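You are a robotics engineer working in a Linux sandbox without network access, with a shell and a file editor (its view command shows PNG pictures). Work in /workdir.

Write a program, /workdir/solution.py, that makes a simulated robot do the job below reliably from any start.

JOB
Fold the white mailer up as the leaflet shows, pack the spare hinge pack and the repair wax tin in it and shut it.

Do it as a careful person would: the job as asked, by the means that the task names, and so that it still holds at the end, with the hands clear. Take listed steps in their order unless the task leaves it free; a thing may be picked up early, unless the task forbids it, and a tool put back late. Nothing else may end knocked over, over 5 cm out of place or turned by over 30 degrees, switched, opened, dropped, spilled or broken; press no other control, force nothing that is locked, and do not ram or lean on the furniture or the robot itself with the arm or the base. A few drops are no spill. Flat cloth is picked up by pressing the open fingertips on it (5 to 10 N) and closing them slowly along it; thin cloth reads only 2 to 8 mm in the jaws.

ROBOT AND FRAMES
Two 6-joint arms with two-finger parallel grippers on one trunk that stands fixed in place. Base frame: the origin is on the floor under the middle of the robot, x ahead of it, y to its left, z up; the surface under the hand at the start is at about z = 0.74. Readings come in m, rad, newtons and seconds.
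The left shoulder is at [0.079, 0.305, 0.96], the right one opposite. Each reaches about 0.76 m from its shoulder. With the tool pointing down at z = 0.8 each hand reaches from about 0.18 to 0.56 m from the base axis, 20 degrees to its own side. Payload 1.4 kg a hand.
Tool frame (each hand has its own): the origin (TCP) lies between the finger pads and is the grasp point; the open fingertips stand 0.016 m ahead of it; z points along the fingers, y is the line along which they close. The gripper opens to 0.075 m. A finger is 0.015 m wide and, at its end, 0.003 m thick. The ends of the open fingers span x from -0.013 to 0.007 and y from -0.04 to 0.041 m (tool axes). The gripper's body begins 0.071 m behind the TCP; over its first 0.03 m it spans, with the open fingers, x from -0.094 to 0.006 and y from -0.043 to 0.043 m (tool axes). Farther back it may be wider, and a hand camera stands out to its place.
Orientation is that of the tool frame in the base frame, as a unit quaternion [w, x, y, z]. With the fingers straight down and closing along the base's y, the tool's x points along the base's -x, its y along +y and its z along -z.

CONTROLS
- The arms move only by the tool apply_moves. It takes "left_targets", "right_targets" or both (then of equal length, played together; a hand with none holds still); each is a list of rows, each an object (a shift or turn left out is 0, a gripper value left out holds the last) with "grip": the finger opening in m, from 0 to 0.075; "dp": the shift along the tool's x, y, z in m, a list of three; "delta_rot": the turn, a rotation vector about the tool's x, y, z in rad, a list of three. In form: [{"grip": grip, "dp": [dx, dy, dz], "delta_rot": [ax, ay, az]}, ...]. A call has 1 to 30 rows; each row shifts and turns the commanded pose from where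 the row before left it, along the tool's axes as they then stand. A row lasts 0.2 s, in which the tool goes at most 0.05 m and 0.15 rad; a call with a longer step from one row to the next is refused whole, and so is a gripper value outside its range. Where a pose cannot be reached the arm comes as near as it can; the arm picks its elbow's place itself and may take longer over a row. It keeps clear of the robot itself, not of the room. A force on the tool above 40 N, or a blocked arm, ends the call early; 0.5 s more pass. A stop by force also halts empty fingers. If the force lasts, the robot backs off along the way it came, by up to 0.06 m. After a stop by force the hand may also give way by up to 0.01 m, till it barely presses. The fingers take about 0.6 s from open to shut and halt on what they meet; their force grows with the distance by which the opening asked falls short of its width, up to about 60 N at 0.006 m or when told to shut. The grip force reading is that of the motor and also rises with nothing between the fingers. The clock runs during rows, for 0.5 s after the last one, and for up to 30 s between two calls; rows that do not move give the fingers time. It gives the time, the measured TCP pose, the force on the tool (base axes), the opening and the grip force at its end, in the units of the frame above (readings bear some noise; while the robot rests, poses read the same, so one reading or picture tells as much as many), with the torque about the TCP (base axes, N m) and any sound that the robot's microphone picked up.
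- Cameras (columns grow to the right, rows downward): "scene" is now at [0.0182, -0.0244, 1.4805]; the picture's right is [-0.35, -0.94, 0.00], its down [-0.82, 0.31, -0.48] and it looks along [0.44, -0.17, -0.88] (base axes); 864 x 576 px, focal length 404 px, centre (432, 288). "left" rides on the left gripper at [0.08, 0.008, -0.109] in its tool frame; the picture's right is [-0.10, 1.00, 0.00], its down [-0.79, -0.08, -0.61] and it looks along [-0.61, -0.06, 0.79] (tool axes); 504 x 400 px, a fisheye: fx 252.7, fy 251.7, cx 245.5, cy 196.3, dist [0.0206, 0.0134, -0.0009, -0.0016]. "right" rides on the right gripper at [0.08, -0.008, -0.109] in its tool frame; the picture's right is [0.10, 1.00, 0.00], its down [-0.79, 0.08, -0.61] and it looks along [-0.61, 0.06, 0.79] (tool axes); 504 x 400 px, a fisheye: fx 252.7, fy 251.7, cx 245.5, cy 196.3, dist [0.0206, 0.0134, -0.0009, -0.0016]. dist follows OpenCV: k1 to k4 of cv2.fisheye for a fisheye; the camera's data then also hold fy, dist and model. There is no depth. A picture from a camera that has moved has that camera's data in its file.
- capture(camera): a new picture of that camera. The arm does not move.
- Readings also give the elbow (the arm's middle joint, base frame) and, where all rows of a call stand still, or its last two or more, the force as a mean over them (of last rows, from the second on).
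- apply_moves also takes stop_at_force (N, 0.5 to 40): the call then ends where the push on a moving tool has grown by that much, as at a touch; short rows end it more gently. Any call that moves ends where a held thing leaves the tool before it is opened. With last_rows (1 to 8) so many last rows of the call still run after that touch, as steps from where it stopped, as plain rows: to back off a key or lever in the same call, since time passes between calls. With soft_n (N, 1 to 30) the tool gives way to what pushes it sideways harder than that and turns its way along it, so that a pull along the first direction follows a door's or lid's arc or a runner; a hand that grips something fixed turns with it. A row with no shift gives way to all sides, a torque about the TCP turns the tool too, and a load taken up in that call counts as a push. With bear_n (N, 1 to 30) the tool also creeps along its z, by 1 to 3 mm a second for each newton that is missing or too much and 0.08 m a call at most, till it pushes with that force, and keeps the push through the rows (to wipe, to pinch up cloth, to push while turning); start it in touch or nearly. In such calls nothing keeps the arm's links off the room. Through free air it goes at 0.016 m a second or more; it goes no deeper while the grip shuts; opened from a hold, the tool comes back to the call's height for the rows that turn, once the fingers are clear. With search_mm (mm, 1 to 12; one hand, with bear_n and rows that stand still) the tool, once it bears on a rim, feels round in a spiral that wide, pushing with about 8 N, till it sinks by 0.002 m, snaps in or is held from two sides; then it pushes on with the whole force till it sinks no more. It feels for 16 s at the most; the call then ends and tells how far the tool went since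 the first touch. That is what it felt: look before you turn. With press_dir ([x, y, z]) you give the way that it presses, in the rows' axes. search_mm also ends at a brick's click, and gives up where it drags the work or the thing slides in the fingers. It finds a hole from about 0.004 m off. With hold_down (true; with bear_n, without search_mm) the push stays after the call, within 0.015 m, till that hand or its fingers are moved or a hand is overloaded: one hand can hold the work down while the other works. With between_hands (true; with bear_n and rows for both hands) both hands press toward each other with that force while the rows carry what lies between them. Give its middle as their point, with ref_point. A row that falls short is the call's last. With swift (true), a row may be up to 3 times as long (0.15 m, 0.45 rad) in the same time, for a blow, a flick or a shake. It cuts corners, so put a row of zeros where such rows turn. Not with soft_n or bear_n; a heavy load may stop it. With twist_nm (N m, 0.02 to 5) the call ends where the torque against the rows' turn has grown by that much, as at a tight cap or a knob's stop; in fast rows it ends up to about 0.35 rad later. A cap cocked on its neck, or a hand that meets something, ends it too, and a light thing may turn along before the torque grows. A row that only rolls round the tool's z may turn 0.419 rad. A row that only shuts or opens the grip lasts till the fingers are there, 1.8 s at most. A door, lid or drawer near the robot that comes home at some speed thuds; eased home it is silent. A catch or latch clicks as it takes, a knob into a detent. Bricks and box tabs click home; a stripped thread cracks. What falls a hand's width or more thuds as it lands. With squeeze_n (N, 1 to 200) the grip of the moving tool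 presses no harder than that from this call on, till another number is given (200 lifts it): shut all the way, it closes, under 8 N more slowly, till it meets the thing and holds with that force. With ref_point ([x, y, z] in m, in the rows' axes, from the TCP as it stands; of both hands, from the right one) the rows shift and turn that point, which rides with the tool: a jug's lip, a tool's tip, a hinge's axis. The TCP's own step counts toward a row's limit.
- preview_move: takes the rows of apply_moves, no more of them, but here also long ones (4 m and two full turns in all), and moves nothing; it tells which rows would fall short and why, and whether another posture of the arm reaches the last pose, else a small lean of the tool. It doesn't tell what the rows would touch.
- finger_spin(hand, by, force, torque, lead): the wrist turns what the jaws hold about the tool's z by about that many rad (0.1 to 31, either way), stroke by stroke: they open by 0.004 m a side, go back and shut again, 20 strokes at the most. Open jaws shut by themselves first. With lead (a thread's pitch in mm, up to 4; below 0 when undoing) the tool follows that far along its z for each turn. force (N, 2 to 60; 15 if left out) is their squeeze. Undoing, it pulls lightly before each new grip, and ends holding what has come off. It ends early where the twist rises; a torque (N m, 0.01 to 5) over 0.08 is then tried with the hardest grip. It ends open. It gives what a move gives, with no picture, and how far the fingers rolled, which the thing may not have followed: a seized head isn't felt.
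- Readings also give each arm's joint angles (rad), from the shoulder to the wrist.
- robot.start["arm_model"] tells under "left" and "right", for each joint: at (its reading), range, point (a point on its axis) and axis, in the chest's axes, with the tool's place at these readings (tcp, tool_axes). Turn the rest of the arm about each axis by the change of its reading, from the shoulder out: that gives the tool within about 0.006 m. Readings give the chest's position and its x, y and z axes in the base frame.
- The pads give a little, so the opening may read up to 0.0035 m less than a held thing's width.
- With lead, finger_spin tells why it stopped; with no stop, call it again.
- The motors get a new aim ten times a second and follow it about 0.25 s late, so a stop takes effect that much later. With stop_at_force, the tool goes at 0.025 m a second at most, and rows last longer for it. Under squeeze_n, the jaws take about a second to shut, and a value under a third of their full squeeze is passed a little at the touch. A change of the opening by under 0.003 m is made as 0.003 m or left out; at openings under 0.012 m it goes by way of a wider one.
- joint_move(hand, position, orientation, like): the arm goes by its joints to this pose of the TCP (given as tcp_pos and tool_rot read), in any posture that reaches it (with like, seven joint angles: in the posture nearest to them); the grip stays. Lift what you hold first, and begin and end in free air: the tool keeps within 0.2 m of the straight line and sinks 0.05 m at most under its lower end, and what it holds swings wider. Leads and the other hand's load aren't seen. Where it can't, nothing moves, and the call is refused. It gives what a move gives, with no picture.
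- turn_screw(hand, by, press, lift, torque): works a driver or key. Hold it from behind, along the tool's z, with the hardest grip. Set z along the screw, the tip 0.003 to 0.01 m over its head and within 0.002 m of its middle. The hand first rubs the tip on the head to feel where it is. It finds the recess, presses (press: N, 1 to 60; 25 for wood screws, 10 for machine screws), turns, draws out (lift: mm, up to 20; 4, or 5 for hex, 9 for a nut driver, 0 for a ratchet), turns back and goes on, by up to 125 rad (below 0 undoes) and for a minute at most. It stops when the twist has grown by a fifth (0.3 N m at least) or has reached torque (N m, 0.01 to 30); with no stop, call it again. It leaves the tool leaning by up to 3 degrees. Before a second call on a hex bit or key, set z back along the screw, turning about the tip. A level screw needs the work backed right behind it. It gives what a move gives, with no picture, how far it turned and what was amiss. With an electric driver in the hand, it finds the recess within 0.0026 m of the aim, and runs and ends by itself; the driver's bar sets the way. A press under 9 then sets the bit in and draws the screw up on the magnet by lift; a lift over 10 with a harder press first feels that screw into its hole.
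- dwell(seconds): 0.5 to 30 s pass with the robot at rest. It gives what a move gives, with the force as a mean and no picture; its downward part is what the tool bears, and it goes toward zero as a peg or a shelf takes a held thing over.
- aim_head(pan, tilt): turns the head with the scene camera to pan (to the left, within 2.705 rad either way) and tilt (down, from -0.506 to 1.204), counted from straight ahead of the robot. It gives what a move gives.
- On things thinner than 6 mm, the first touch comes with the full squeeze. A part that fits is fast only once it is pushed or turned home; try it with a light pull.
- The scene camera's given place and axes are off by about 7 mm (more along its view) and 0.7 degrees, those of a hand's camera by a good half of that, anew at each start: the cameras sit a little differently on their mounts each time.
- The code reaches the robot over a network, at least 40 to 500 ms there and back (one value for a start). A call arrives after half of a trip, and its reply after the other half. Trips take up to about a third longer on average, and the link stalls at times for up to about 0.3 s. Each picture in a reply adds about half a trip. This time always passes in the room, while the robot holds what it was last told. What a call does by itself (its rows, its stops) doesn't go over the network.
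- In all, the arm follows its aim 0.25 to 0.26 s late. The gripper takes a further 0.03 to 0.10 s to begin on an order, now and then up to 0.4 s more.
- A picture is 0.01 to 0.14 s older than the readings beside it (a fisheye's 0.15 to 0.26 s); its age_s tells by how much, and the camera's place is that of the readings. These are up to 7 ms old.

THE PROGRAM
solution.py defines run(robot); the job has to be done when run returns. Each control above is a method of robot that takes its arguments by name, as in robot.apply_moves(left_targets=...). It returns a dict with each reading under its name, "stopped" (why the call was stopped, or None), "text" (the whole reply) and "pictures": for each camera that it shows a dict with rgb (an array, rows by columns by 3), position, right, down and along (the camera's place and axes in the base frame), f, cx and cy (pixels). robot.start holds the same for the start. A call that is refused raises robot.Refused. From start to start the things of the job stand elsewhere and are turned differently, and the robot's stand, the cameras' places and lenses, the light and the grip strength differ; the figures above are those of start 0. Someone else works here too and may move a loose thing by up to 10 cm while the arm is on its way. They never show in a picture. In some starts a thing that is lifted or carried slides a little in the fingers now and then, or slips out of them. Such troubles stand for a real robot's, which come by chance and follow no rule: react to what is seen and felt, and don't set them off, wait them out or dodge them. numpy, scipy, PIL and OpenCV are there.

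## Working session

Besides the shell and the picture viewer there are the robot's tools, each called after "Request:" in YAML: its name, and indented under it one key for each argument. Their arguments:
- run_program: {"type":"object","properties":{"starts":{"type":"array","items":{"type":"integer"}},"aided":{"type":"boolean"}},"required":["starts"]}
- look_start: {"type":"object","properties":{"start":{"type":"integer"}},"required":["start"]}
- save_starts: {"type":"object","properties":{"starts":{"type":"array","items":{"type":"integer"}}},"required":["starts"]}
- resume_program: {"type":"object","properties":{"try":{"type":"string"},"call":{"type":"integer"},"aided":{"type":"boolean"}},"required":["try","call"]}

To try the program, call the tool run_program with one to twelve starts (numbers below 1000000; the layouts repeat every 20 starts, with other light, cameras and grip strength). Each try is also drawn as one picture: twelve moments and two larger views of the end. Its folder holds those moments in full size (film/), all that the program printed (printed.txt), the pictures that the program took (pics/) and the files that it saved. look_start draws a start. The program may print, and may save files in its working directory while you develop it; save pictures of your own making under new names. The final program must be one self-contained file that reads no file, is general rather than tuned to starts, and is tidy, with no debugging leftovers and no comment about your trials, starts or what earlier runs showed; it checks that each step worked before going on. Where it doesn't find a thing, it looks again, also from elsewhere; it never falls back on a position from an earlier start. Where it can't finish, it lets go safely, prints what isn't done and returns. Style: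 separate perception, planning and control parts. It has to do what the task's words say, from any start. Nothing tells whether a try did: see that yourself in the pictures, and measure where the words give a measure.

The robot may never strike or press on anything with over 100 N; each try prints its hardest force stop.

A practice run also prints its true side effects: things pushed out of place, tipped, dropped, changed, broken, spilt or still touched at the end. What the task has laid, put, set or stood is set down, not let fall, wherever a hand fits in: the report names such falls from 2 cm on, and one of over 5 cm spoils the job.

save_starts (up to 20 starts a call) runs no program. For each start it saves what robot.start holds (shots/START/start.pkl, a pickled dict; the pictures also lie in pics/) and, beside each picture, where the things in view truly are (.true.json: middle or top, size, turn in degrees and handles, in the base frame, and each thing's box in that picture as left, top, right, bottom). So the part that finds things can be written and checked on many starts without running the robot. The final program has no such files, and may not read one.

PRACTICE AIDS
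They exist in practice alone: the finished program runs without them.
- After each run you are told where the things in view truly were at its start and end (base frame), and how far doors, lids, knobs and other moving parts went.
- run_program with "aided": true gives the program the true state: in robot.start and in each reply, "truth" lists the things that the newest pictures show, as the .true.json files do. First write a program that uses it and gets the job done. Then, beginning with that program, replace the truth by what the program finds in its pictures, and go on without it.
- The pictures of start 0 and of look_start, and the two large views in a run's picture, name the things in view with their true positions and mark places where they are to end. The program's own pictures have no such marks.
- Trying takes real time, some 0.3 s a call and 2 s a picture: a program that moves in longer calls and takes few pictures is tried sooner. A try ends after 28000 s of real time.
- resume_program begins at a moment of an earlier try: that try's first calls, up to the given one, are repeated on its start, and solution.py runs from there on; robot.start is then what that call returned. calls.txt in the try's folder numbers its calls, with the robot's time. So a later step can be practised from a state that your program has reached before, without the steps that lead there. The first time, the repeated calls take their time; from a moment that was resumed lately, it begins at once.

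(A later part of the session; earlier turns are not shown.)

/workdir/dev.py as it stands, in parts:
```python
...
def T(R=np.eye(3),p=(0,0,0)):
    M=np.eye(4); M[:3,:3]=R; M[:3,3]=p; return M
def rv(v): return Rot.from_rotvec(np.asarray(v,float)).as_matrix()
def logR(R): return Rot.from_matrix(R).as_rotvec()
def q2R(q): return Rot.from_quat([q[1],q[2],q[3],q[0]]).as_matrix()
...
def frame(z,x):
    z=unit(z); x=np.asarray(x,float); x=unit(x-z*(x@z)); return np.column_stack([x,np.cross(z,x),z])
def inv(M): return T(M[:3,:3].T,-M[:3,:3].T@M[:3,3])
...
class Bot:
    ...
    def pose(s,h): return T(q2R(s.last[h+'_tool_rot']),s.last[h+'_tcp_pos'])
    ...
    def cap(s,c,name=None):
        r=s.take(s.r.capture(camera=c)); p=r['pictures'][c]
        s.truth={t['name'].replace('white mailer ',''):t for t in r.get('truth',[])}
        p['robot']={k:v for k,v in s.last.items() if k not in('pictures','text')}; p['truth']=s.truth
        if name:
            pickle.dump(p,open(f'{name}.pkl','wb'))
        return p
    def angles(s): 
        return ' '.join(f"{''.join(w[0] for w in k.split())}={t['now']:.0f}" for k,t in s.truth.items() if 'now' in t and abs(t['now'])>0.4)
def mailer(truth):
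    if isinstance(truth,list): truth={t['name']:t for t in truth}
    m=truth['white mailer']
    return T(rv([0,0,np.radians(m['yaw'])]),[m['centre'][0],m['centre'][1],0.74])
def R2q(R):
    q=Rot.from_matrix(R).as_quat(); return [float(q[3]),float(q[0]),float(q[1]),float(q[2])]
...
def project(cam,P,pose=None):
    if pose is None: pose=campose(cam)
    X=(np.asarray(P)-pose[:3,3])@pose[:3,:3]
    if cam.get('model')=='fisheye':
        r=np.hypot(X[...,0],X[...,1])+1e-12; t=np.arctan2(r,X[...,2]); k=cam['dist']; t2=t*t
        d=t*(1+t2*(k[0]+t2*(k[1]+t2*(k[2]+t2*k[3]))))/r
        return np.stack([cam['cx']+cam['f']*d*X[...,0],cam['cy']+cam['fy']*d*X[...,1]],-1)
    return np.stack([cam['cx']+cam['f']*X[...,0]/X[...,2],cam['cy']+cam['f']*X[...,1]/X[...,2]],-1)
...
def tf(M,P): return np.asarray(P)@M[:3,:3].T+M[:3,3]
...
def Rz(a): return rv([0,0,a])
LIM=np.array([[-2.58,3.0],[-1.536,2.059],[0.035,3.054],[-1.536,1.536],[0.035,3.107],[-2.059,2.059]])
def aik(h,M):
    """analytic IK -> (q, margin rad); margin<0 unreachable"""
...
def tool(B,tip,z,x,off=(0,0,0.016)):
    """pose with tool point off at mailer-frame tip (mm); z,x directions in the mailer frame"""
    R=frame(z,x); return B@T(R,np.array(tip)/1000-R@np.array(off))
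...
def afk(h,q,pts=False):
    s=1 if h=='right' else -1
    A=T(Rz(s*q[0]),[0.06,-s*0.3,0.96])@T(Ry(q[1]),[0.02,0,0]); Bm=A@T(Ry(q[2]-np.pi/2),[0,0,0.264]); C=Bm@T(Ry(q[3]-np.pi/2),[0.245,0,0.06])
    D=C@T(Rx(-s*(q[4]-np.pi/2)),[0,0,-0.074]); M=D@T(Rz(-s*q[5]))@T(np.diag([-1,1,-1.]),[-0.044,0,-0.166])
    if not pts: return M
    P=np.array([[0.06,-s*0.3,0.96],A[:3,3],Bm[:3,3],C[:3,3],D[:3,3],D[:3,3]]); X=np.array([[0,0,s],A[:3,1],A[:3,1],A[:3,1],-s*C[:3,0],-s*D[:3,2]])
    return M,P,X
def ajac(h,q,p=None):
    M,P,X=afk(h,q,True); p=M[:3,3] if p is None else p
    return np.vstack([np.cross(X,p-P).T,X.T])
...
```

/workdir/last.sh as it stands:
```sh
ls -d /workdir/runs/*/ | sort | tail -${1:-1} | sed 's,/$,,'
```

```bash
cd /workdir; cat runs/010*/printed.txt | tr -s ' '; cat > plot.py <<'E'
import numpy as np, cv2
def scatter(series,w=300,h=200,title=''):
    im=np.full((h,w,3),255,np.uint8); X=np.concatenate([s[0] for s in series]); Y=np.concatenate([s[1] for s in series])
    x0,x1,y0,y1=X.min(),X.max()+1e-9,Y.min(),Y.max()+1e-9
    f=lambda x,y:(int(10+(x-x0)/(x1-x0)*(w-20)),int(h-10-(y-y0)/(y1-y0)*(h-30)))
    cv2.line(im,f(x0,0),f(x1,0),(200,200,200)); cv2.line(im,f(0,y0),f(0,y1),(200,200,200))
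    for s,c in zip(series,[(255,0,0),(0,0,255),(0,160,0),(200,0,200),(0,150,200)]):
        for x,y in zip(*s): cv2.circle(im,f(x,y),2,c,-1)
    cv2.putText(im,f'{title} x{x0:.3g}..{x1:.3g} y{y0:.3g}..{y1:.3g}',(2,12),0,0.38,(0,0,0)); return im
E
cat > tmp/t.py <<'E'
import sys; sys.path.insert(0,'/workdir')
from dev import *
from plot import *
S=[[],[],[]]
for run in ('010_start4','010_start15'):
  log=pickle.load(open(f'runs/{run}/log.pkl','rb'))
  for h in ('left','right'):
    qc=np.array([aik(h,c[h])[0] for r,c in log]); qm=np.array([aik(h,T(q2R(r[h+'_tool_rot']),r[h+'_tcp_pos']))[0] for r,c in log])
    tau=np.array([ajac(h,q).T@np.r_[r.get(h+'_mean force',r[h+'_wrist_force']),r[h+'_ft_torque']] for q,(r,c) in zip(qm,log)])
    S[0].append((np.diff(qm,axis=0)[:70],(qc-qm)[1:71])); S[1].append(((qc-qm)[1:71],tau[1:71])); S[2].append(((qc-qm)[72:],tau[72:]))
cv2.imwrite('tmp/a.png',np.vstack([np.hstack([scatter([(a[:,j],b[:,j]) for a,b in s],270,220,f'J{j+1}') for j in range(6)]) for s in S]))
E
python3 tmp/t.py
```

```text
 
 
```

View /workdir/tmp/a.png

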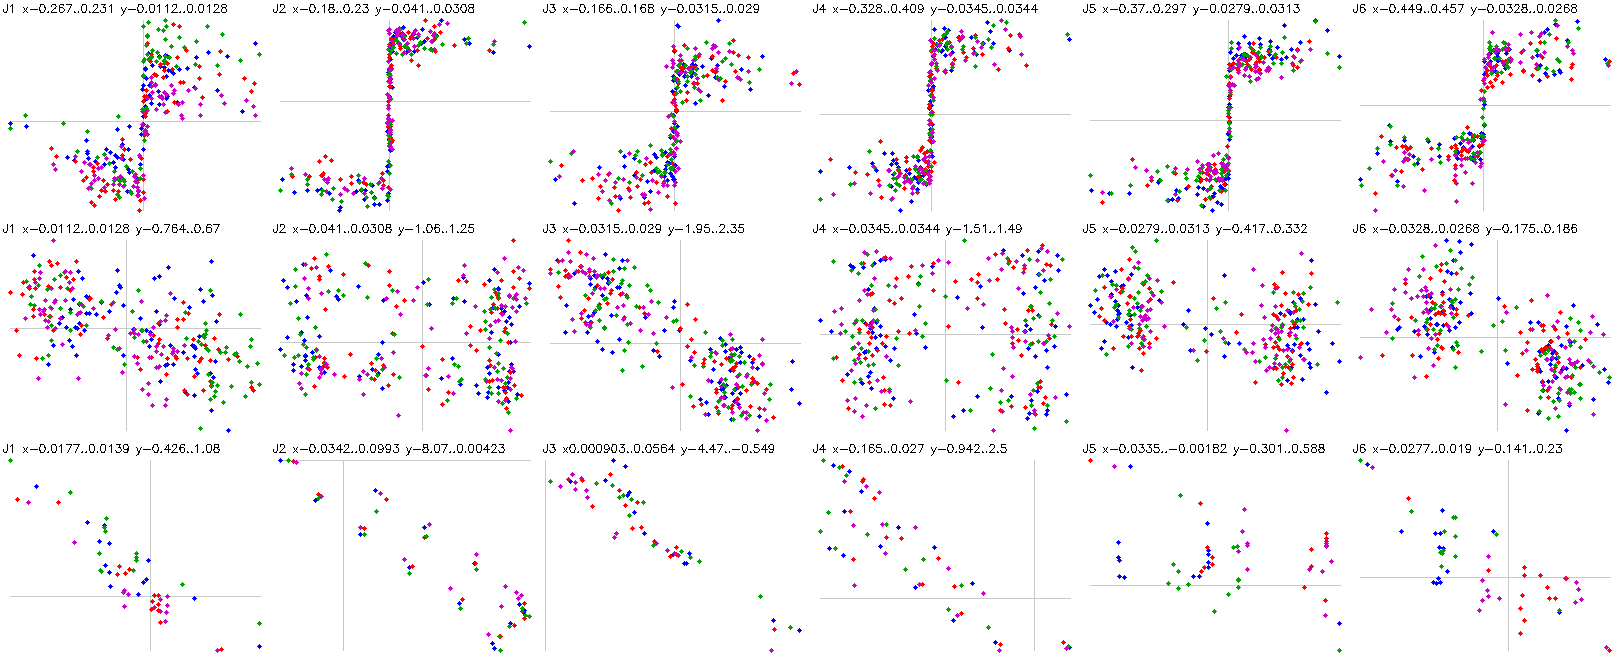

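```bash
cd /workdir
cat > ctl.py <<'E'
from dev import *
FR=np.array([6,27,17,23,18,16])*1e-3; BI=np.array([0,-5,-3,1,0,0])*1e-3; KP=np.array([80,80,80,10,10,10.])
H=('left','right')
class W:
    """waypoint: pose, force (base axes, on the world, at the tip), grip, joint-interpolated"""
    def __init__(s,M,F=(0,0,0),g=None,j=False,at=(0,0,0.016)): s.M=M; s.F=np.array(F,float); s.g=g; s.j=j; s.at=at
class Ctl(Bot):
    def __init__(s,robot,state=None):
        super().__init__(robot)
        s.qd={h:aik(h,s.pose(h))[0] for h in H}; s.sg={h:np.zeros(6) for h in H}; s.Fd={h:np.zeros(3) for h in H}; s.bias={h:BI.copy() for h in H}; s.at={h:(0,0,0.016) for h in H}
        s.ref={h:s.qd[h].copy() for h in H}; s.g={h:s.last[h+'_width'] for h in H}; s.states={}
        if state: s.__dict__.update(pickle.loads(state))
    def state(s): return pickle.dumps({k:s.__dict__[k] for k in ('qd','sg','Fd','bias','at','ref','g','cmd','n')})
    def take(s,r):
        r=super().take(r); s.states[s.n]=s.state(); return r
    def des(s,h): return afk(h,s.qd[h])
    def go(s,left=None,right=None,v=0.02,w=0.08,hold=0,**kw):
        P={h:[x if isinstance(x,W) else W(x) for x in (p if isinstance(p,list) else [p])] for h,p in (('left',left),('right',right)) if p is not None}
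        n=max(map(len,P.values()))
        for h in P: P[h]=P[h]+[P[h][-1]]*(n-len(P[h]))
        seq={h:[] for h in P}
        for i in range(n):
            k=1; Q={}
            for h in P:
                a,b=s.des(h),P[h][i].M; Q[h],m=aik(h,b)
                if m<0.0: raise RuntimeError(f'unreachable {h} wp{i} {Q[h]} {m} {b}')
                k=max(k,np.linalg.norm(b[:3,3]-a[:3,3])/v,np.linalg.norm(logR(a[:3,:3].T@b[:3,:3]))/w,np.abs(Q[h]-s.qd[h]).max()/w)
            k=int(np.ceil(k-1e-6))
            for h in P:
                wp=P[h][i]; a,b=s.des(h),wp.M; q0=s.qd[h]; F0=s.Fd[h]; s.at[h]=wp.at
                pa,pb=tf(a,wp.at),tf(b,wp.at); r=logR(a[:3,:3].T@b[:3,:3])
                if wp.g is not None: s.g[h]=wp.g
                for j in range(1,k+1):
                    u=j/k
                    if wp.j: q=q0+(Q[h]-q0)*u
                    else:
                        R=a[:3,:3]@rv(r*u); q,m=aik(h,T(R,pa+(pb-pa)*u-R@np.array(wp.at)))
                        if m<0.0: raise RuntimeError(f'unreachable {h} wp{i} u={u} {q} {m}')
                    d=q-s.ref[h]; mv=np.abs(d)>0.0015
                    s.sg[h]=np.where(mv,np.sign(d),s.sg[h]); s.ref[h]=np.where(mv,q,s.ref[h])
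                    F=F0+(wp.F-F0)*u; tau=ajac(h,q,tf(afk(h,q),wp.at))[:3].T@F
                    qc=np.clip(q+s.bias[h]+FR*s.sg[h]+tau/KP,LIM[:,0]+0.005,LIM[:,1]-0.005)
                    seq[h].append((afk(h,qc),s.g[h]))
                s.qd[h]=Q[h]; s.Fd[h]=wp.F
        rows={h:[] for h in P}; cur=dict(s.cmd); cmds=[]
        for i in range(len(seq[h])):
            D={h:inv(cur[h])@seq[h][i][0] for h in P}
            k=int(max(max(np.linalg.norm(d[:3,3])/0.048,np.linalg.norm(logR(d[:3,:3]))/0.145) for d in D.values()))+1
            a=dict(cur)
            for j in range(1,k+1):
                for h in P:
                    M=a[h]@T(rv(logR(D[h][:3,:3])*j/k),D[h][:3,3]*j/k); d=inv(cur[h])@M; cur[h]=M
                    rows[h].append({'dp':d[:3,3].tolist(),'delta_rot':logR(d[:3,:3]).tolist(),'grip':float(min(0.075,seq[h][i][1]))})
                cmds.append(dict(cur))
        for _ in range(hold):
            for h in P: rows[h].append({'dp':[0,0,0]})
            cmds.append(dict(cur))
        for i in range(0,len(cmds),30):
            s.cmd=cmds[min(i+30,len(cmds))-1]
            r=s.take(s.r.apply_moves(**{h+'_targets':rows[h][i:i+30] for h in P},**kw))
            if r['stopped'] or 'out of reach' in r['text']: raise RuntimeError('stopped '+str(r['stopped']))
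        return r
    def miss(s,h,B):
        return np.round((tf(inv(B)@s.pose(h),s.at[h])-tf(inv(B)@s.des(h),s.at[h]))*1000,1)
    def save(s): pickle.dump((s.log,s.states),open('log.pkl','wb')); print(' '*3000)
def resume(robot,run,n):
    return Ctl(robot,pickle.load(open(f'/workdir/runs/{run}/log.pkl','rb'))[1][n])
E
cat > solution.py <<'E'
import sys; sys.path.insert(0,'/workdir')
from ctl import *
def run(robot):
    b=Ctl(robot)
    try: body(b,robot)
    except RuntimeError as e: print(e)
    b.save()
def body(b,robot):
    B=mailer(robot.start['truth']); V=lambda *v: B[:3,:3]@v
    b.take(robot.aim_head(pan=0,tilt=1.1))
    L=lambda x,y,z: tool(B,[x,y,z],[0.5,0.3,-1],[-0.5,-1,0])
    def st(tag,cap=True):
        if cap: b.cap('scene')
        m=b.truth['white mailer'] if cap else None
        print(b.n,tag,'L',b.miss('left',B),'R',b.miss('right',B),np.round(B[:3,:3].T@b.F('right'),1),b.angles() if cap else '',(m['centre'],m['yaw']) if cap else '')
    y=95
    Rr=lambda x,z,t: tool(B,[x,y,z],[-np.sin(t),0.2,-np.cos(t)],[0,-1,0])
    b.go(left=W(L(-20,0,40),g=0,j=True),right=W(Rr(200,40,1.05),g=0,j=True),hold=1); st('above',False)
    b.go(left=[L(-20,0,0),W(L(-20,0,0),[0,0,-8])],right=[Rr(185,0,1.05),W(Rr(185,0,1.05),[0,0,-2])],v=0.01,hold=2); st('down',False)
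    b.go(right=[W(Rr(160,0,1.05),V(-2,0,-2)),W(Rr(150,0,1.05),V(-2,0,0))],v=0.005,hold=2); st('in')
    for a in (20,40,60,75,90,105,120,135,150,165):
        arc=lambda d: Rr(105+48*np.cos(np.radians(d))+3*np.sin(np.radians(d)),48*np.sin(np.radians(d))+2,1.05)
        b.go(right=[arc(d) for d in np.arange(0,a+1,5)],v=0.01,hold=2); st(('fold',a))
        b.go(right=[arc(d) for d in np.arange(a,-1,-15)]+[arc(0)],hold=2); st('rel')
    b.take(robot.dwell(seconds=10)); st('10s')
    b.take(robot.dwell(seconds=30)); st('40s')
E
```

```text
(no output)
```

Request:
run_program:
  starts: [7]
  aided: true

```text
start 7: the program ran to its end; ended at 131 s after 51 calls; force stops 0; side effects: spares box is still touched; spares box right back ear is still touched; picture: runs/011_start7/film.png
truly, at the start (base frame, m): white mailer middle [0.348, -0.082, 0.741], turned -80.0 degrees; spare hinge pack middle [0.376, 0.283, 0.75], turned 69.0 degrees; white mailer inside top [0.352, -0.081, 0.743], turned -80.0 degrees; repair wax tin middle [0.483, -0.503, 0.749], turned -126.0 degrees; white mailer right front ear middle [0.274, -0.231, 0.741], turned to -0.0 degrees (shut 90.0, open 0.0); white mailer right outer wall middle [0.371, -0.221, 0.741], turned to 0.0 degrees (shut 90.0, open 0.0); white mailer right wall top middle [0.377, -0.256, 0.741], turned to 0.0 degrees (shut 90.0, open 0.0); white mailer right inner wall middle [0.383, -0.291, 0.741], turned to 0.0 degrees (shut 90.0, open 0.0); white mailer left wall top middle [0.318, 0.093, 0.741], turned to 0.0 degrees (shut 90.0, open 0.0); white mailer left outer wall middle [0.324, 0.057, 0.741], turned to 0.0 degrees (shut 90.0, open 0.0); white mailer left front ear middle [0.229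, 0.035, 0.741], turned to -0.0 degrees (shut 90.0, open 0.0); white mailer left inner wall middle [0.313, 0.127, 0.741], turned to 0.0 degrees (shut 90.0, open 0.0); white mailer right back ear middle [0.467, -0.199, 0.741], turned to 0.0 degrees (shut 90.0, open 0.0); white mailer front wall middle [0.25, -0.098, 0.741], turned to 0.0 degrees (shut 90.0, open 0.0); white mailer left back ear middle [0.422, 0.067, 0.741], turned to 0.0 degrees (shut 90.0, open 0.0); white mailer back wall middle [0.446, -0.065, 0.741], turned to -0.0 degrees (shut 90.0, open 0.0)
truly, at the end (base frame, m): white mailer middle [0.35, -0.084, 0.741], turned -80.0 degrees; spare hinge pack middle [0.376, 0.283, 0.75], turned 69.0 degrees; white mailer inside top [0.354, -0.083, 0.743], turned -80.0 degrees; repair wax tin middle [0.483, -0.503, 0.749], turned -126.0 degrees; white mailer right back ear middle [0.469, -0.2, 0.741], turned to -0.0 degrees (shut 90.0, open 0.0); white mailer right wall top middle [0.38, -0.258, 0.741], turned to -0.0 degrees (shut 90.0, open 0.0); white mailer right outer wall middle [0.374, -0.223, 0.741], turned to 0.0 degrees (shut 90.0, open 0.0); white mailer left outer wall middle [0.326, 0.055, 0.742], turned to 0.0 degrees (shut 90.0, open 0.0); white mailer back wall middle [0.447, -0.067, 0.741], turned to 0.0 degrees (shut 90.0, open 0.0); white mailer right inner wall middle [0.386, -0.293, 0.742], turned to 0.0 degrees (shut 90.0, open 0.0); white mailer right lid wing middle [0.565, -0.169, 0.742], turned to 0.0 degrees (shut 90.0, open 0.0); white mailer front wall middle [0.252, -0.101, 0.742], turned to 0.0 degrees (shut 90.0, open 0.0); white mailer left back ear middle [0.423, 0.066, 0.742], turned to 0.0 degrees (shut 90.0, open 0.0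); white mailer left wall top middle [0.319, 0.091, 0.742], turned to -0.0 degrees (shut 90.0, open 0.0); white mailer left front ear middle [0.23, 0.032, 0.742], turned to -0.0 degrees (shut 90.0, open 0.0); white mailer left inner wall middle [0.313, 0.125, 0.742], turned to -0.0 degrees (shut 90.0, open 0.0)
truly, parts that move: white mailer right front ear turns from 90 (shut) to 0 (open) degrees: -0 at the start, -0 to -0 on the way, -0 at the end; white mailer right outer wall turns from 90 (shut) to 0 (open) degrees: 0 at the start, 0 to 0 on the way, 0 at the end; white mailer right wall top turns from 90 (shut) to 0 (open) degrees: 0 at the start, 0 to 0 on the way, -0 at the end; white mailer right inner wall turns from 90 (shut) to 0 (open) degrees: 0 at the start, 0 to 0 on the way, 0 at the end; white mailer left wall top turns from 90 (shut) to 0 (open) degrees: 0 at the start, 0 to 0 on the way, -0 at the end; white mailer left outer wall turns from 90 (shut) to 0 (open) degrees: 0 at the start, 0 to 0 on the way, 0 at the end; white mailer left front ear turns from 90 (shut) to 0 (open) degrees: -0 at the start, -0 to -0 on the way, -0 at the end; white mailer left inner wall turns from 90 (shut) to 0 (open) degrees: 0 at the start, 0 to 0 on the way, -0 at the end
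```

```bash
cd /workdir; cat $(./last.sh)/printed.txt | tr -s ' '
```

```text
2 above L [0.7 0.8 1.8] R [ 2.6 -0.5 0.1] [-4.6 -5.6 0.8] 
3 down L [ 1.3 -1.9 16.3] R [1.4 0.2 3.4] [ 1.9 -1.5 5.5] 
5 in L [ 1.2 -1.6 16.3] R [17.1 2.6 4.7] [11.8 2.2 0.5] ([0.349, -0.083, 0.741], -80.0)
7 ('fold', 20) L [ 1.2 -1.6 16.3] R [14.7 2. -1.5] [ 9.3 3.6 -2.4] rbe=11 ([0.349, -0.083, 0.741], -80.0)
9 rel L [ 1.3 -1.7 16.3] R [6.5 2.5 4.5] [-1.8 -4.7 3. ] ([0.349, -0.083, 0.741], -80.0)
11 ('fold', 40) L [ 1.3 -1.7 16.3] R [-0.7 -1.1 -1.6] [ 4.2 4.7 -2.2] ([0.349, -0.083, 0.741], -80.0)
13 rel L [ 1.3 -1.7 16.3] R [-0.1 1.1 4.5] [-2.9 -4.1 2.7] ([0.349, -0.083, 0.741], -80.0)
15 ('fold', 60) L [ 1.4 -1.6 16.3] R [ 0.4 -1. -1.2] [ 3.7 4.6 -2.7] ([0.349, -0.083, 0.741], -80.0)
17 rel L [ 1.4 -1.6 16.3] R [0.1 2.2 4.4] [-3.8 -4.9 3.2] ([0.349, -0.083, 0.741], -80.0)
19 ('fold', 75) L [ 1.4 -1.6 16.3] R [ 0.4 -1.1 -2.3] [ 3.9 4.4 -2.6] ([0.349, -0.083, 0.741], -80.0)
21 rel L [ 1.4 -1.6 16.3] R [0.2 3.3 4.6] [-3. -4.8 3. ] ([0.349, -0.083, 0.741], -80.0)
23 ('fold', 90) L [ 1.4 -1.6 16.4] R [ 0.5 -0.4 -3. ] [ 3.6 4.8 -2.5] ([0.349, -0.083, 0.741], -80.0)
25 rel L [ 1.5 -1.6 16.5] R [0.2 3.8 4.3] [-3.5 -4.8 2.9] ([0.349, -0.083, 0.741], -80.0)
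27 ('fold', 105) L [ 1.5 -1.6 16.5] R [-0.6 -1. -3.2] [ 2.9 4.4 -2.4] ([0.349, -0.083, 0.741], -80.0)
29 rel L [ 1.6 -1.6 16.5] R [-0.5 3.9 4.2] [-3.7 -4.8 3.2] ([0.349, -0.083, 0.741], -80.0)
31 ('fold', 120) L [ 1.6 -1.5 16.4] R [-0.3 -0.5 -2.4] [ 2.7 4.2 -2.7] ([0.349, -0.083, 0.741], -80.0)
33 rel L [ 1.7 -1.4 16.5] R [0.4 5.6 4.2] [-3.8 -5. 3.5] ([0.349, -0.083, 0.741], -80.0)
35 ('fold', 135) L [ 1.7 -1.4 16.4] R [-0.2 0.2 -0.7] [1.3 0.8 1.2] ([0.349, -0.083, 0.741], -80.0)
37 rel L [ 1.8 -1.5 16.4] R [-1. 4. 4.4] [-3.6 -4.7 3.1] ([0.349, -0.083, 0.741], -80.0)
40 ('fold', 150) L [ 1.8 -1.5 16.4] R [0.1 2.4 2.5] [1.4 0. 2.2] ([0.349, -0.083, 0.741], -80.0)
42 rel L [ 1.9 -1.3 16.5] R [0.2 5.2 4.3] [-3.2 -4.5 3.1] ([0.349, -0.083, 0.741], -80.0)
45 ('fold', 165) L [ 1.9 -1.3 16.6] R [-0.8 2.2 2. ] [ 0.8 -0.3 1.8] ([0.349, -0.083, 0.741], -80.0)
47 rel L [ 2. -1.3 16.6] R [-0.1 4.2 4.3] [-4.1 -5.3 3.3] ([0.349, -0.083, 0.741], -80.0)
49 10s L [ 2.1 -1.2 16.6] R [0.6 4.8 4.1] [-3.7 -4.7 4. ] ([0.35, -0.084, 0.741], -80.0)
51 40s L [ 2.4 -1. 16.7] R [1.1 5.7 4. ] [-2.9 -4. 4.2] ([0.35, -0.084, 0.741], -80.0)
 
```

```bash
cd /workdir
python3 - <<'E'
s=open('/workdir/solution.py').read()
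s=s.replace("""    Rr=lambda x,z,t: tool(B,[x,y,z],[-np.sin(t),0.2,-np.cos(t)],[0,-1,0])
""","""    off=(0,0.02*np.sign(frame([-1,0,-1],[0,-1,0])[0,1]),0.016)
    Rr=lambda x,z,t,F=(0,0,0): W(tool(B,[x,y,z],[-np.sin(t),0.1,-np.cos(t)],[0,-1,0],off),F,at=off)
""").replace("right=W(Rr(200,40,1.05),g=0,j=True)","right=W(Rr(200,40,1.1).M,g=0.04,j=True,at=off)").replace("[Rr(185,0,1.05),W(Rr(185,0,1.05),[0,0,-2])]","[Rr(190,0,1.1),Rr(190,0,1.1,[0,0,-2])]").replace("[W(Rr(160,0,1.05),V(-2,0,-2)),W(Rr(150,0,1.05),V(-2,0,0))]","[Rr(160,0,1.1,V(-1,0,-1.5)),Rr(145,0,1.1,V(-1,0,0))]").replace("48*np.sin(np.radians(d))+2,1.05","48*np.sin(np.radians(d))+2,1.1").replace("48*","42*").replace("[L(-20,0,0),W(L(-20,0,0),[0,0,-8])]","[L(-20,0,15),W(L(-20,0,15),[0,0,-9])]")
s=s.replace("st('in')","st('in'); b.cap('right')")
open('/workdir/solution.py','w').write(s)
E
```

```text
(no output)
```

Request:
run_program:
  starts: [7]
  aided: true

```text
start 7: the program ran to its end; ended at 1 s after 1 calls; force stops 0; side effects: none; picture: runs/012_start7/film.png
truly, at the start (base frame, m): white mailer middle [0.348, -0.082, 0.741], turned -80.0 degrees; spare hinge pack middle [0.376, 0.283, 0.75], turned 69.0 degrees; white mailer inside top [0.352, -0.081, 0.743], turned -80.0 degrees; repair wax tin middle [0.483, -0.503, 0.749], turned -126.0 degrees; white mailer right front ear middle [0.274, -0.231, 0.741], turned to -0.0 degrees (shut 90.0, open 0.0); white mailer right outer wall middle [0.371, -0.221, 0.741], turned to 0.0 degrees (shut 90.0, open 0.0); white mailer right wall top middle [0.377, -0.256, 0.741], turned to 0.0 degrees (shut 90.0, open 0.0); white mailer right inner wall middle [0.383, -0.291, 0.741], turned to 0.0 degrees (shut 90.0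, open 0.0); white mailer left wall top middle [0.318, 0.093, 0.741], turned to 0.0 degrees (shut 90.0, open 0.0); white mailer left outer wall middle [0.324, 0.057, 0.741], turned to 0.0 degrees (shut 90.0, open 0.0); white mailer left front ear middle [0.229, 0.035, 0.741], turned to -0.0 degrees (shut 90.0, open 0.0); white mailer left inner wall middle [0.313, 0.127, 0.741], turned to 0.0 degrees (shut 90.0, open 0.0); white mailer right back ear middle [0.467, -0.199, 0.741], turned to 0.0 degrees (shut 90.0, open 0.0); white mailer front wall middle [0.25, -0.098, 0.741], turned to 0.0 degrees (shut 90.0, open 0.0); white mailer left back ear middle [0.422, 0.067, 0.741], turned to 0.0 degrees (shut 90.0, open 0.0); white mailer back wall middle [0.446, -0.065, 0.741], turned to -0.0 degrees (shut 90.0, open 0.0)
truly, at the end (base frame, m): white mailer middle [0.348, -0.082, 0.741], turned -80.0 degrees; spare hinge pack middle [0.376, 0.283, 0.75], turned 69.0 degrees; white mailer inside top [0.352, -0.081, 0.743], turned -80.0 degrees; repair wax tin middle [0.483, -0.503, 0.749], turned -126.0 degrees; white mailer right front ear middle [0.274, -0.231, 0.741], turned to -0.0 degrees (shut 90.0, open 0.0); white mailer right outer wall middle [0.371, -0.221, 0.741], turned to 0.0 degrees (shut 90.0, open 0.0); white mailer right wall top middle [0.377, -0.256, 0.741], turned to 0.0 degrees (shut 90.0, open 0.0); white mailer right inner wall middle [0.383, -0.291, 0.741], turned to 0.0 degrees (shut 90.0, open 0.0); white mailer left wall top middle [0.318, 0.093, 0.741], turned to 0.0 degrees (shut 90.0, open 0.0); white mailer left outer wall middle [0.324, 0.057, 0.741], turned to 0.0 degrees (shut 90.0, open 0.0); white mailer left front ear middle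 [0.229, 0.035, 0.741], turned to -0.0 degrees (shut 90.0, open 0.0); white mailer left inner wall middle [0.313, 0.127, 0.741], turned to 0.0 degrees (shut 90.0, open 0.0); white mailer right back ear middle [0.467, -0.199, 0.741], turned to 0.0 degrees (shut 90.0, open 0.0); white mailer front wall middle [0.25, -0.098, 0.741], turned to 0.0 degrees (shut 90.0, open 0.0); white mailer left back ear middle [0.422, 0.067, 0.741], turned to 0.0 degrees (shut 90.0, open 0.0); white mailer back wall middle [0.446, -0.065, 0.741], turned to -0.0 degrees (shut 90.0, open 0.0)
truly, parts that move: white mailer right front ear turns from 90 (shut) to 0 (open) degrees: -0 at the start, -0 to -0 on the way, -0 at the end; white mailer right outer wall turns from 90 (shut) to 0 (open) degrees: 0 at the start, 0 to 0 on the way, 0 at the end; white mailer right wall top turns from 90 (shut) to 0 (open) degrees: 0 at the start, 0 to 0 on the way, 0 at the end; white mailer right inner wall turns from 90 (shut) to 0 (open) degrees: 0 at the start, 0 to 0 on the way, 0 at the end; white mailer left wall top turns from 90 (shut) to 0 (open) degrees: 0 at the start, 0 to 0 on the way, 0 at the end; white mailer left outer wall turns from 90 (shut) to 0 (open) degrees: 0 at the start, 0 to 0 on the way, 0 at the end; white mailer left front ear turns from 90 (shut) to 0 (open) degrees: -0 at the start, -0 to -0 on the way, -0 at the end; white mailer left inner wall turns from 90 (shut) to 0 (open) degrees: 0 at the start, 0 to 0 on the way, 0 at the end
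```

```bash
cd /workdir; cat $(./last.sh)/printed.txt | tr -s ' '
```

```text
unreachable right wp0 [-0.2343 1.3466 0.7568 1.5629 0.5486 -0.6466] -0.026886455901455664 [[-0.9953 -0.0788 -0.056 0.4756]
 [-0.0855 0.4467 0.8906 -0.2678]
 [-0.0451 0.8912 -0.4513 0.805 ]
 [ 0. 0. 0. 1. ]]
 
```

```bash
cd /workdir; cat > dry.py <<'E'
"""dry run of solution.py on a perfect mock robot: dry.py START"""
import sys, os, json, io, contextlib, importlib.util; sys.path.insert(0,'/workdir')
from dev import *
class Mock:
    class Refused(Exception): pass
    def __init__(s,n):
        s.start=pickle.load(open(f'/workdir/shots/{n}/start.pkl','rb')); s.start['truth']=json.load(open(f'/workdir/shots/{n}/pics/000_scene.true.json'))['things']
        s.M={h:T(q2R(s.start[h+'_tool_rot']),s.start[h+'_tcp_pos']) for h in ('left','right')}; s.g={h:0.075 for h in s.M}; s.trace=[]
    def rep(s):
        r=dict(s.start); r['text']='time_s: 0'
        for h,M in s.M.items(): r[h+'_tcp_pos']=M[:3,3].tolist(); r[h+'_tool_rot']=R2q(M[:3,:3]); r[h+'_width']=s.g[h]
        return r
    def apply_moves(s,left_targets=None,right_targets=None,**k):
        for h,rows in (('left',left_targets),('right',right_targets)):
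            for r in rows or []:
                s.M[h]=s.M[h]@T(rv(r.get('delta_rot',[0,0,0])),r.get('dp',[0,0,0])); s.g[h]=r.get('grip',s.g[h])
        return s.rep()
    def __getattr__(s,n): return lambda **k: s.rep()
if __name__=='__main__':
    sp=importlib.util.spec_from_file_location('sol','/workdir/solution.py'); m=importlib.util.module_from_spec(sp); sp.loader.exec_module(m)
    os.chdir('/workdir/tmp'); f=io.StringIO()
    with contextlib.redirect_stdout(f): m.run(Mock(int(sys.argv[1])))
    print('\n'.join(f.getvalue().strip().split('\n')[-int(sys.argv[2]) if len(sys.argv)>2 else -5:]))
E
sed -i 's/-np.sin(t),0.1,/-np.sin(t),0.35,/' solution.py; python3 dry.py 7
```

```text
43 rel L [-44.8 -28.5 -46.1] R [ 3.2  6.6 -3.6] [ 0.3 -0.6  0.4]  ([0.348, -0.082, 0.741], -80.0)
46 ('fold', 165) L [-44.8 -28.5 -46.1] R [ -2.   -6.1 -12. ] [ 0.3 -0.6  0.4]  ([0.348, -0.082, 0.741], -80.0)
48 rel L [-44.8 -28.5 -46.1] R [ 3.2  6.6 -3.6] [ 0.3 -0.6  0.4]  ([0.348, -0.082, 0.741], -80.0)
50 10s L [-44.8 -28.5 -46.1] R [ 3.2  6.6 -3.6] [ 0.3 -0.6  0.4]  ([0.348, -0.082, 0.741], -80.0)
52 40s L [-44.8 -28.5 -46.1] R [ 3.2  6.6 -3.6] [ 0.3 -0.6  0.4]  ([0.348, -0.082, 0.741], -80.0)
```

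Request:
run_program:
  starts: [7]
  aided: true

```text
start 7: the program ran to its end; ended at 132 s after 52 calls; force stops 0; side effects: spares box is still touched; picture: runs/013_start7/film.png
truly, at the start (base frame, m): white mailer middle [0.348, -0.082, 0.741], turned -80.0 degrees; spare hinge pack middle [0.376, 0.283, 0.75], turned 69.0 degrees; white mailer inside top [0.352, -0.081, 0.743], turned -80.0 degrees; repair wax tin middle [0.483, -0.503, 0.749], turned -126.0 degrees; white mailer right front ear middle [0.274, -0.231, 0.741], turned to -0.0 degrees (shut 90.0, open 0.0); white mailer right outer wall middle [0.371, -0.221, 0.741], turned to 0.0 degrees (shut 90.0, open 0.0); white mailer right wall top middle [0.377, -0.256, 0.741], turned to 0.0 degrees (shut 90.0, open 0.0); white mailer right inner wall middle [0.383, -0.291, 0.741], turned to 0.0 degrees (shut 90.0, open 0.0); white mailer left wall top middle [0.318, 0.093, 0.741], turned to 0.0 degrees (shut 90.0, open 0.0); white mailer left outer wall middle [0.324, 0.057, 0.741], turned to 0.0 degrees (shut 90.0, open 0.0); white mailer left front ear middle [0.229, 0.035, 0.741], turned to -0.0 degrees (shut 90.0, open 0.0); white mailer left inner wall middle [0.313, 0.127, 0.741], turned to 0.0 degrees (shut 90.0, open 0.0); white mailer right back ear middle [0.467, -0.199, 0.741], turned to 0.0 degrees (shut 90.0, open 0.0); white mailer front wall middle [0.25, -0.098, 0.741], turned to 0.0 degrees (shut 90.0, open 0.0); white mailer left back ear middle [0.422, 0.067, 0.741], turned to 0.0 degrees (shut 90.0, open 0.0); white mailer back wall middle [0.446, -0.065, 0.741], turned to -0.0 degrees (shut 90.0, open 0.0)
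truly, at the end (base frame, m): white mailer middle [0.349, -0.081, 0.741], turned -80.0 degrees; spare hinge pack middle [0.376, 0.283, 0.75], turned 69.0 degrees; white mailer inside top [0.352, -0.08, 0.743], turned -80.0 degrees; repair wax tin middle [0.483, -0.503, 0.749], turned -126.0 degrees; white mailer right back ear middle [0.464, -0.166, 0.771], turned to 91.2 degrees (shut 90.0, open 0.0); white mailer right outer wall middle [0.374, -0.22, 0.741], turned to -0.0 degrees (shut 90.0, open 0.0); white mailer right wall top middle [0.381, -0.255, 0.741], turned to 0.0 degrees (shut 90.0, open 0.0); white mailer back wall middle [0.446, -0.063, 0.741], turned to 0.0 degrees (shut 90.0, open 0.0); white mailer left outer wall middle [0.323, 0.058, 0.741], turned to 0.0 degrees (shut 90.0, open 0.0); white mailer right inner wall middle [0.387, -0.29, 0.741], turned to -0.0 degrees (shut 90.0, open 0.0); white mailer right lid wing middle [0.565, -0.164, 0.742], turned to 0.0 degrees (shut 90.0, open 0.0); white mailer front wall middle [0.251, -0.099, 0.742], turned to 0.0 degrees (shut 90.0, open 0.0); white mailer left back ear middle [0.42, 0.07, 0.742], turned to 0.0 degrees (shut 90.0, open 0.0); white mailer left wall top middle [0.316, 0.093, 0.741], turned to -0.0 degrees (shut 90.0, open 0.0); white mailer left front ear middle [0.228, 0.034, 0.742], turned to 0.0 degrees (shut 90.0, open 0.0); white mailer left inner wall middle [0.31, 0.128, 0.741], turned to 0.0 degrees (shut 90.0, open 0.0)
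truly, parts that move: white mailer right front ear turns from 90 (shut) to 0 (open) degrees: -0 at the start, -0 to -0 on the way, -0 at the end; white mailer right outer wall turns from 90 (shut) to 0 (open) degrees: 0 at the start, 0 to 0 on the way, -0 at the end; white mailer right wall top turns from 90 (shut) to 0 (open) degrees: 0 at the start, 0 to 0 on the way, 0 at the end; white mailer right inner wall turns from 90 (shut) to 0 (open) degrees: 0 at the start, 0 to 0 on the way, -0 at the end; white mailer left wall top turns from 90 (shut) to 0 (open) degrees: 0 at the start, 0 to 0 on the way, -0 at the end; white mailer left outer wall turns from 90 (shut) to 0 (open) degrees: 0 at the start, 0 to 0 on the way, 0 at the end; white mailer left front ear turns from 90 (shut) to 0 (open) degrees: -0 at the start, -0 to -0 on the way, 0 at the end; white mailer left inner wall turns from 90 (shut) to 0 (open) degrees: 0 at the start, 0 to 0 on the way, 0 at the end
```

```bash
cd /workdir; cat $(./last.sh)/printed.txt | tr -s ' '
```

```text
2 above L [0.6 1.6 1.6] R [ 2.2 0.3 -0.7] [-2.7 -3.1 0.8] 
3 down L [ 0.5 -1. 2.6] R [ 0.9 -0.9 4. ] [ 3.3 -0.9 5.8] 
5 in L [ 0.3 -1. 2.6] R [20.8 13.3 5.5] [10.4 2.8 -0.7] ([0.348, -0.082, 0.742], -80.0)
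8 ('fold', 20) L [ 0. -1. 2.6] R [18.4 8. -1.2] [ 8.1 3.6 -2.8] rbe=8 ([0.348, -0.081, 0.741], -80.0)
10 rel L [-0.2 -0.7 2.5] R [18.2 9.2 3.4] [ 1.9 -4.6 3.9] ([0.348, -0.081, 0.741], -80.0)
12 ('fold', 40) L [-0.3 -0.7 2.5] R [22.4 9.5 -5.1] [ 8.5 3.4 -2. ] rbe=16 ([0.348, -0.081, 0.741], -80.0)
14 rel L [-0.4 -0.6 2.5] R [17.9 9.7 3.3] [ 1.5 -6. 5.7] ([0.348, -0.081, 0.741], -80.0)
16 ('fold', 60) L [-0.4 -0.7 2.5] R [25.1 9.6 0.4] [9.9 2.4 1. ] rbe=32 ([0.348, -0.081, 0.741], -80.0)
18 rel L [-0.6 -0.5 2.5] R [17. 10.5 3.7] [ 1.9 -4.4 4.1] ([0.348, -0.081, 0.741], -80.0)
20 ('fold', 75) L [-0.6 -0.5 2.5] R [17. 10.3 14.4] [8.8 1.5 4.4] rbe=56 ([0.349, -0.081, 0.741], -80.0)
22 rel L [-0.6 -0.5 2.5] R [3.2 3.7 4.1] [-0.9 -2.5 2. ] rbe=22 ([0.349, -0.081, 0.741], -80.0)
24 ('fold', 90) L [-0.6 -0.5 2.6] R [ 4.2 -0.3 -4. ] [ 4.1 3.6 -2.7] rbe=79 ([0.349, -0.081, 0.741], -80.0)
26 rel L [-0.6 -0.5 2.6] R [0.9 3.3 2.3] [-1.7 -3.2 2.7] rbe=39 ([0.349, -0.081, 0.741], -80.0)
28 ('fold', 105) L [-0.6 -0.6 2.6] R [ 3.7 0.1 -3.1] [ 4.3 3.7 -2.2] rbe=97 ([0.349, -0.081, 0.741], -80.0)
30 rel L [-0.6 -0.5 2.6] R [0.3 2.4 2.5] [-2.3 -3.6 2.9] rbe=47 ([0.349, -0.081, 0.741], -80.0)
32 ('fold', 120) L [-0.6 -0.5 2.6] R [ 2.5 -0.9 -2. ] [ 3.9 3. -2.1] rbe=116 ([0.349, -0.081, 0.741], -80.0)
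34 rel L [-0.5 -0.5 2.6] R [0.9 0.6 2.3] [-2.5 -3.9 2.8] rbe=47 ([0.349, -0.081, 0.741], -80.0)
36 ('fold', 135) L [-0.6 -0.5 2.6] R [ 3.4 -0.4 -1. ] [ 2.4 -0.9 2.3] rbe=132 ([0.349, -0.081, 0.741], -80.0)
38 rel L [-0.5 -0.5 2.6] R [-0.4 1.5 2.3] [-2.6 -3.8 2.7] rbe=48 ([0.349, -0.081, 0.741], -80.0)
41 ('fold', 150) L [-0.5 -0.5 2.6] R [2.6 0.4 0.3] [ 1.7 -0. 2.5] rbe=150 ([0.349, -0.081, 0.741], -80.0)
43 rel L [-0.5 -0.5 2.6] R [1.5 2.8 2.4] [-1.9 -3.5 2.8] rbe=81 ([0.349, -0.081, 0.741], -80.0)
46 ('fold', 165) L [-0.5 -0.5 2.6] R [1.3 1.2 2. ] [1.7 0.4 2.5] rbe=166 ([0.349, -0.081, 0.741], -80.0)
48 rel L [-0.5 -0.6 2.6] R [1.7 3. 2.4] [-2.7 -3.8 2.9] rbe=91 ([0.349, -0.081, 0.741], -80.0)
50 10s L [-0.5 -0.6 2.6] R [1.9 3.8 2.3] [-2.1 -3.1 2.8] rbe=91 ([0.349, -0.081, 0.741], -80.0)
52 40s L [-0.4 -0.6 2.6] R [2. 4.6 2.5] [-1.7 -2.7 2.5] rbe=91 ([0.349, -0.081, 0.741], -80.0)
 
```

```bash
cd /workdir
cat > tmp/carve.py <<'E'
import sys; sys.path.insert(0,'/workdir')
from dev import *
from scipy.optimize import least_squares
C=[];
for g in (0,1):
  for i in range(9):
    c=pickle.load(open(f'runs/004_start6/g{g}_{i}.pkl','rb')); r=c['robot']; M=T(q2R(r['right_tool_rot']),r['right_tcp_pos'])
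    im=c['rgb'].astype(int); m=(((im.max(2)-im.min(2))<16)&(im.max(2)<135)).astype(np.uint8)
    m=cv2.morphologyEx(m,cv2.MORPH_CLOSE,np.ones((3,3)))
    n,l,st,_=cv2.connectedComponentsWithStats(m); m=(l==1+np.argmax(st[1:,4])).astype(np.uint8)
    C.append((c,M,m,g*0.0375))
def uv(P,k,X):
    c,M,m,g=C[k]; return project(c,tf(T(p=[0.2,0.07,1.33])@T(rv(P[:3]),P[3:6])@T(p=[-0.2,-0.07,-1.33])@M@T(p=[-0.044,0,0])@T(Rz(P[6]))@T(p=[0.044,0,0]),X))
obs=[]
for k in range(9):
    m=C[k][2].copy(); m[470:]=0; ys,xs=np.nonzero(m); s=xs<=xs.min()+1; obs.append([xs.min(),ys[s].mean()])
obs=np.array(obs); print(obs.tolist())
f=lambda P: np.r_[(np.array([uv(P,k,np.array([0,0,0.016])) for k in range(9)])-obs).ravel(),P[:3]*30,P[3:6]*100,P[6]*30]
s=least_squares(f,np.zeros(7),loss='soft_l1'); print(s.x,s.fun[:18].round(0))
xs=np.arange(-0.11,0.11,0.001); ys=np.arange(-0.07,0.07,0.001); zs=np.arange(-0.2,0.03,0.001)
X=np.stack(np.meshgrid(xs,ys,zs,indexing='ij'),-1).astype(np.float32); out=[]
for g in (0,1):
    v=np.zeros(X.shape[:3],int)
    for k in range(9*g,9*g+9):
        u=np.round(uv(s.x,k,X)).astype(int); ok=(u[...,0]>=0)&(u[...,0]<864)&(u[...,1]>=0)&(u[...,1]<576)
        v+=ok&(C[k][2][u[...,1].clip(0,575),u[...,0].clip(0,863)]==0)
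    v=v==0
    if g==0:
      for z in (14,10,5,0,-10,-20,-30,-40,-50,-60,-70,-80,-100,-130):
        S=v[:,:,z+200]; 
        if S.any(): print(z,'x',np.round(xs[S.any(1)][[0,-1]]*1000),'y',np.round(ys[S.any(0)][[0,-1]]*1000))
    out.append(np.hstack([v.sum(1).T*4,v.sum(0).T*3]).clip(0,255))
cv2.imwrite('tmp/a.png',cv2.resize(np.hstack(out).astype(np.uint8),None,fx=2,fy=2))
E
python3 tmp/carve.py
```

```text
[[227.0, 406.85714285714283], [239.0, 437.4], [257.0, 445.0769230769231], [274.0, 428.75], [287.0, 403.64285714285717], [294.0, 376.25], [297.0, 348.5], [294.0, 326.5], [284.0, 304.14285714285717]]
[-0.013  -0.0139 -0.0415 -0.0066  0.0138 -0.0061 -0.0133] [ 1.  3. -0. -3. -1. -3.  0.  1. -0.  3.  1.  2. -0. -0. -0. -5. -1. -0.]
5 x [-1.  0.] y [-1.  0.]
0 x [-10.  -5.] y [-6.  3.]
-10 x [-20.   3.] y [-6.  5.]
-20 x [-34.   3.] y [-14.   8.]
-30 x [-46.   4.] y [-19.  12.]
-40 x [-53.   5.] y [-25.  16.]
-50 x [-75.   5.] y [-30.  20.]
-60 x [-92.   5.] y [-36.  24.]
-70 x [-95.   5.] y [-44.  35.]
-80 x [-91.   5.] y [-52.  36.]
-100 x [-91. -22.] y [-35.  23.]
-130 x [-70. 107.] y [-33.  22.]
```

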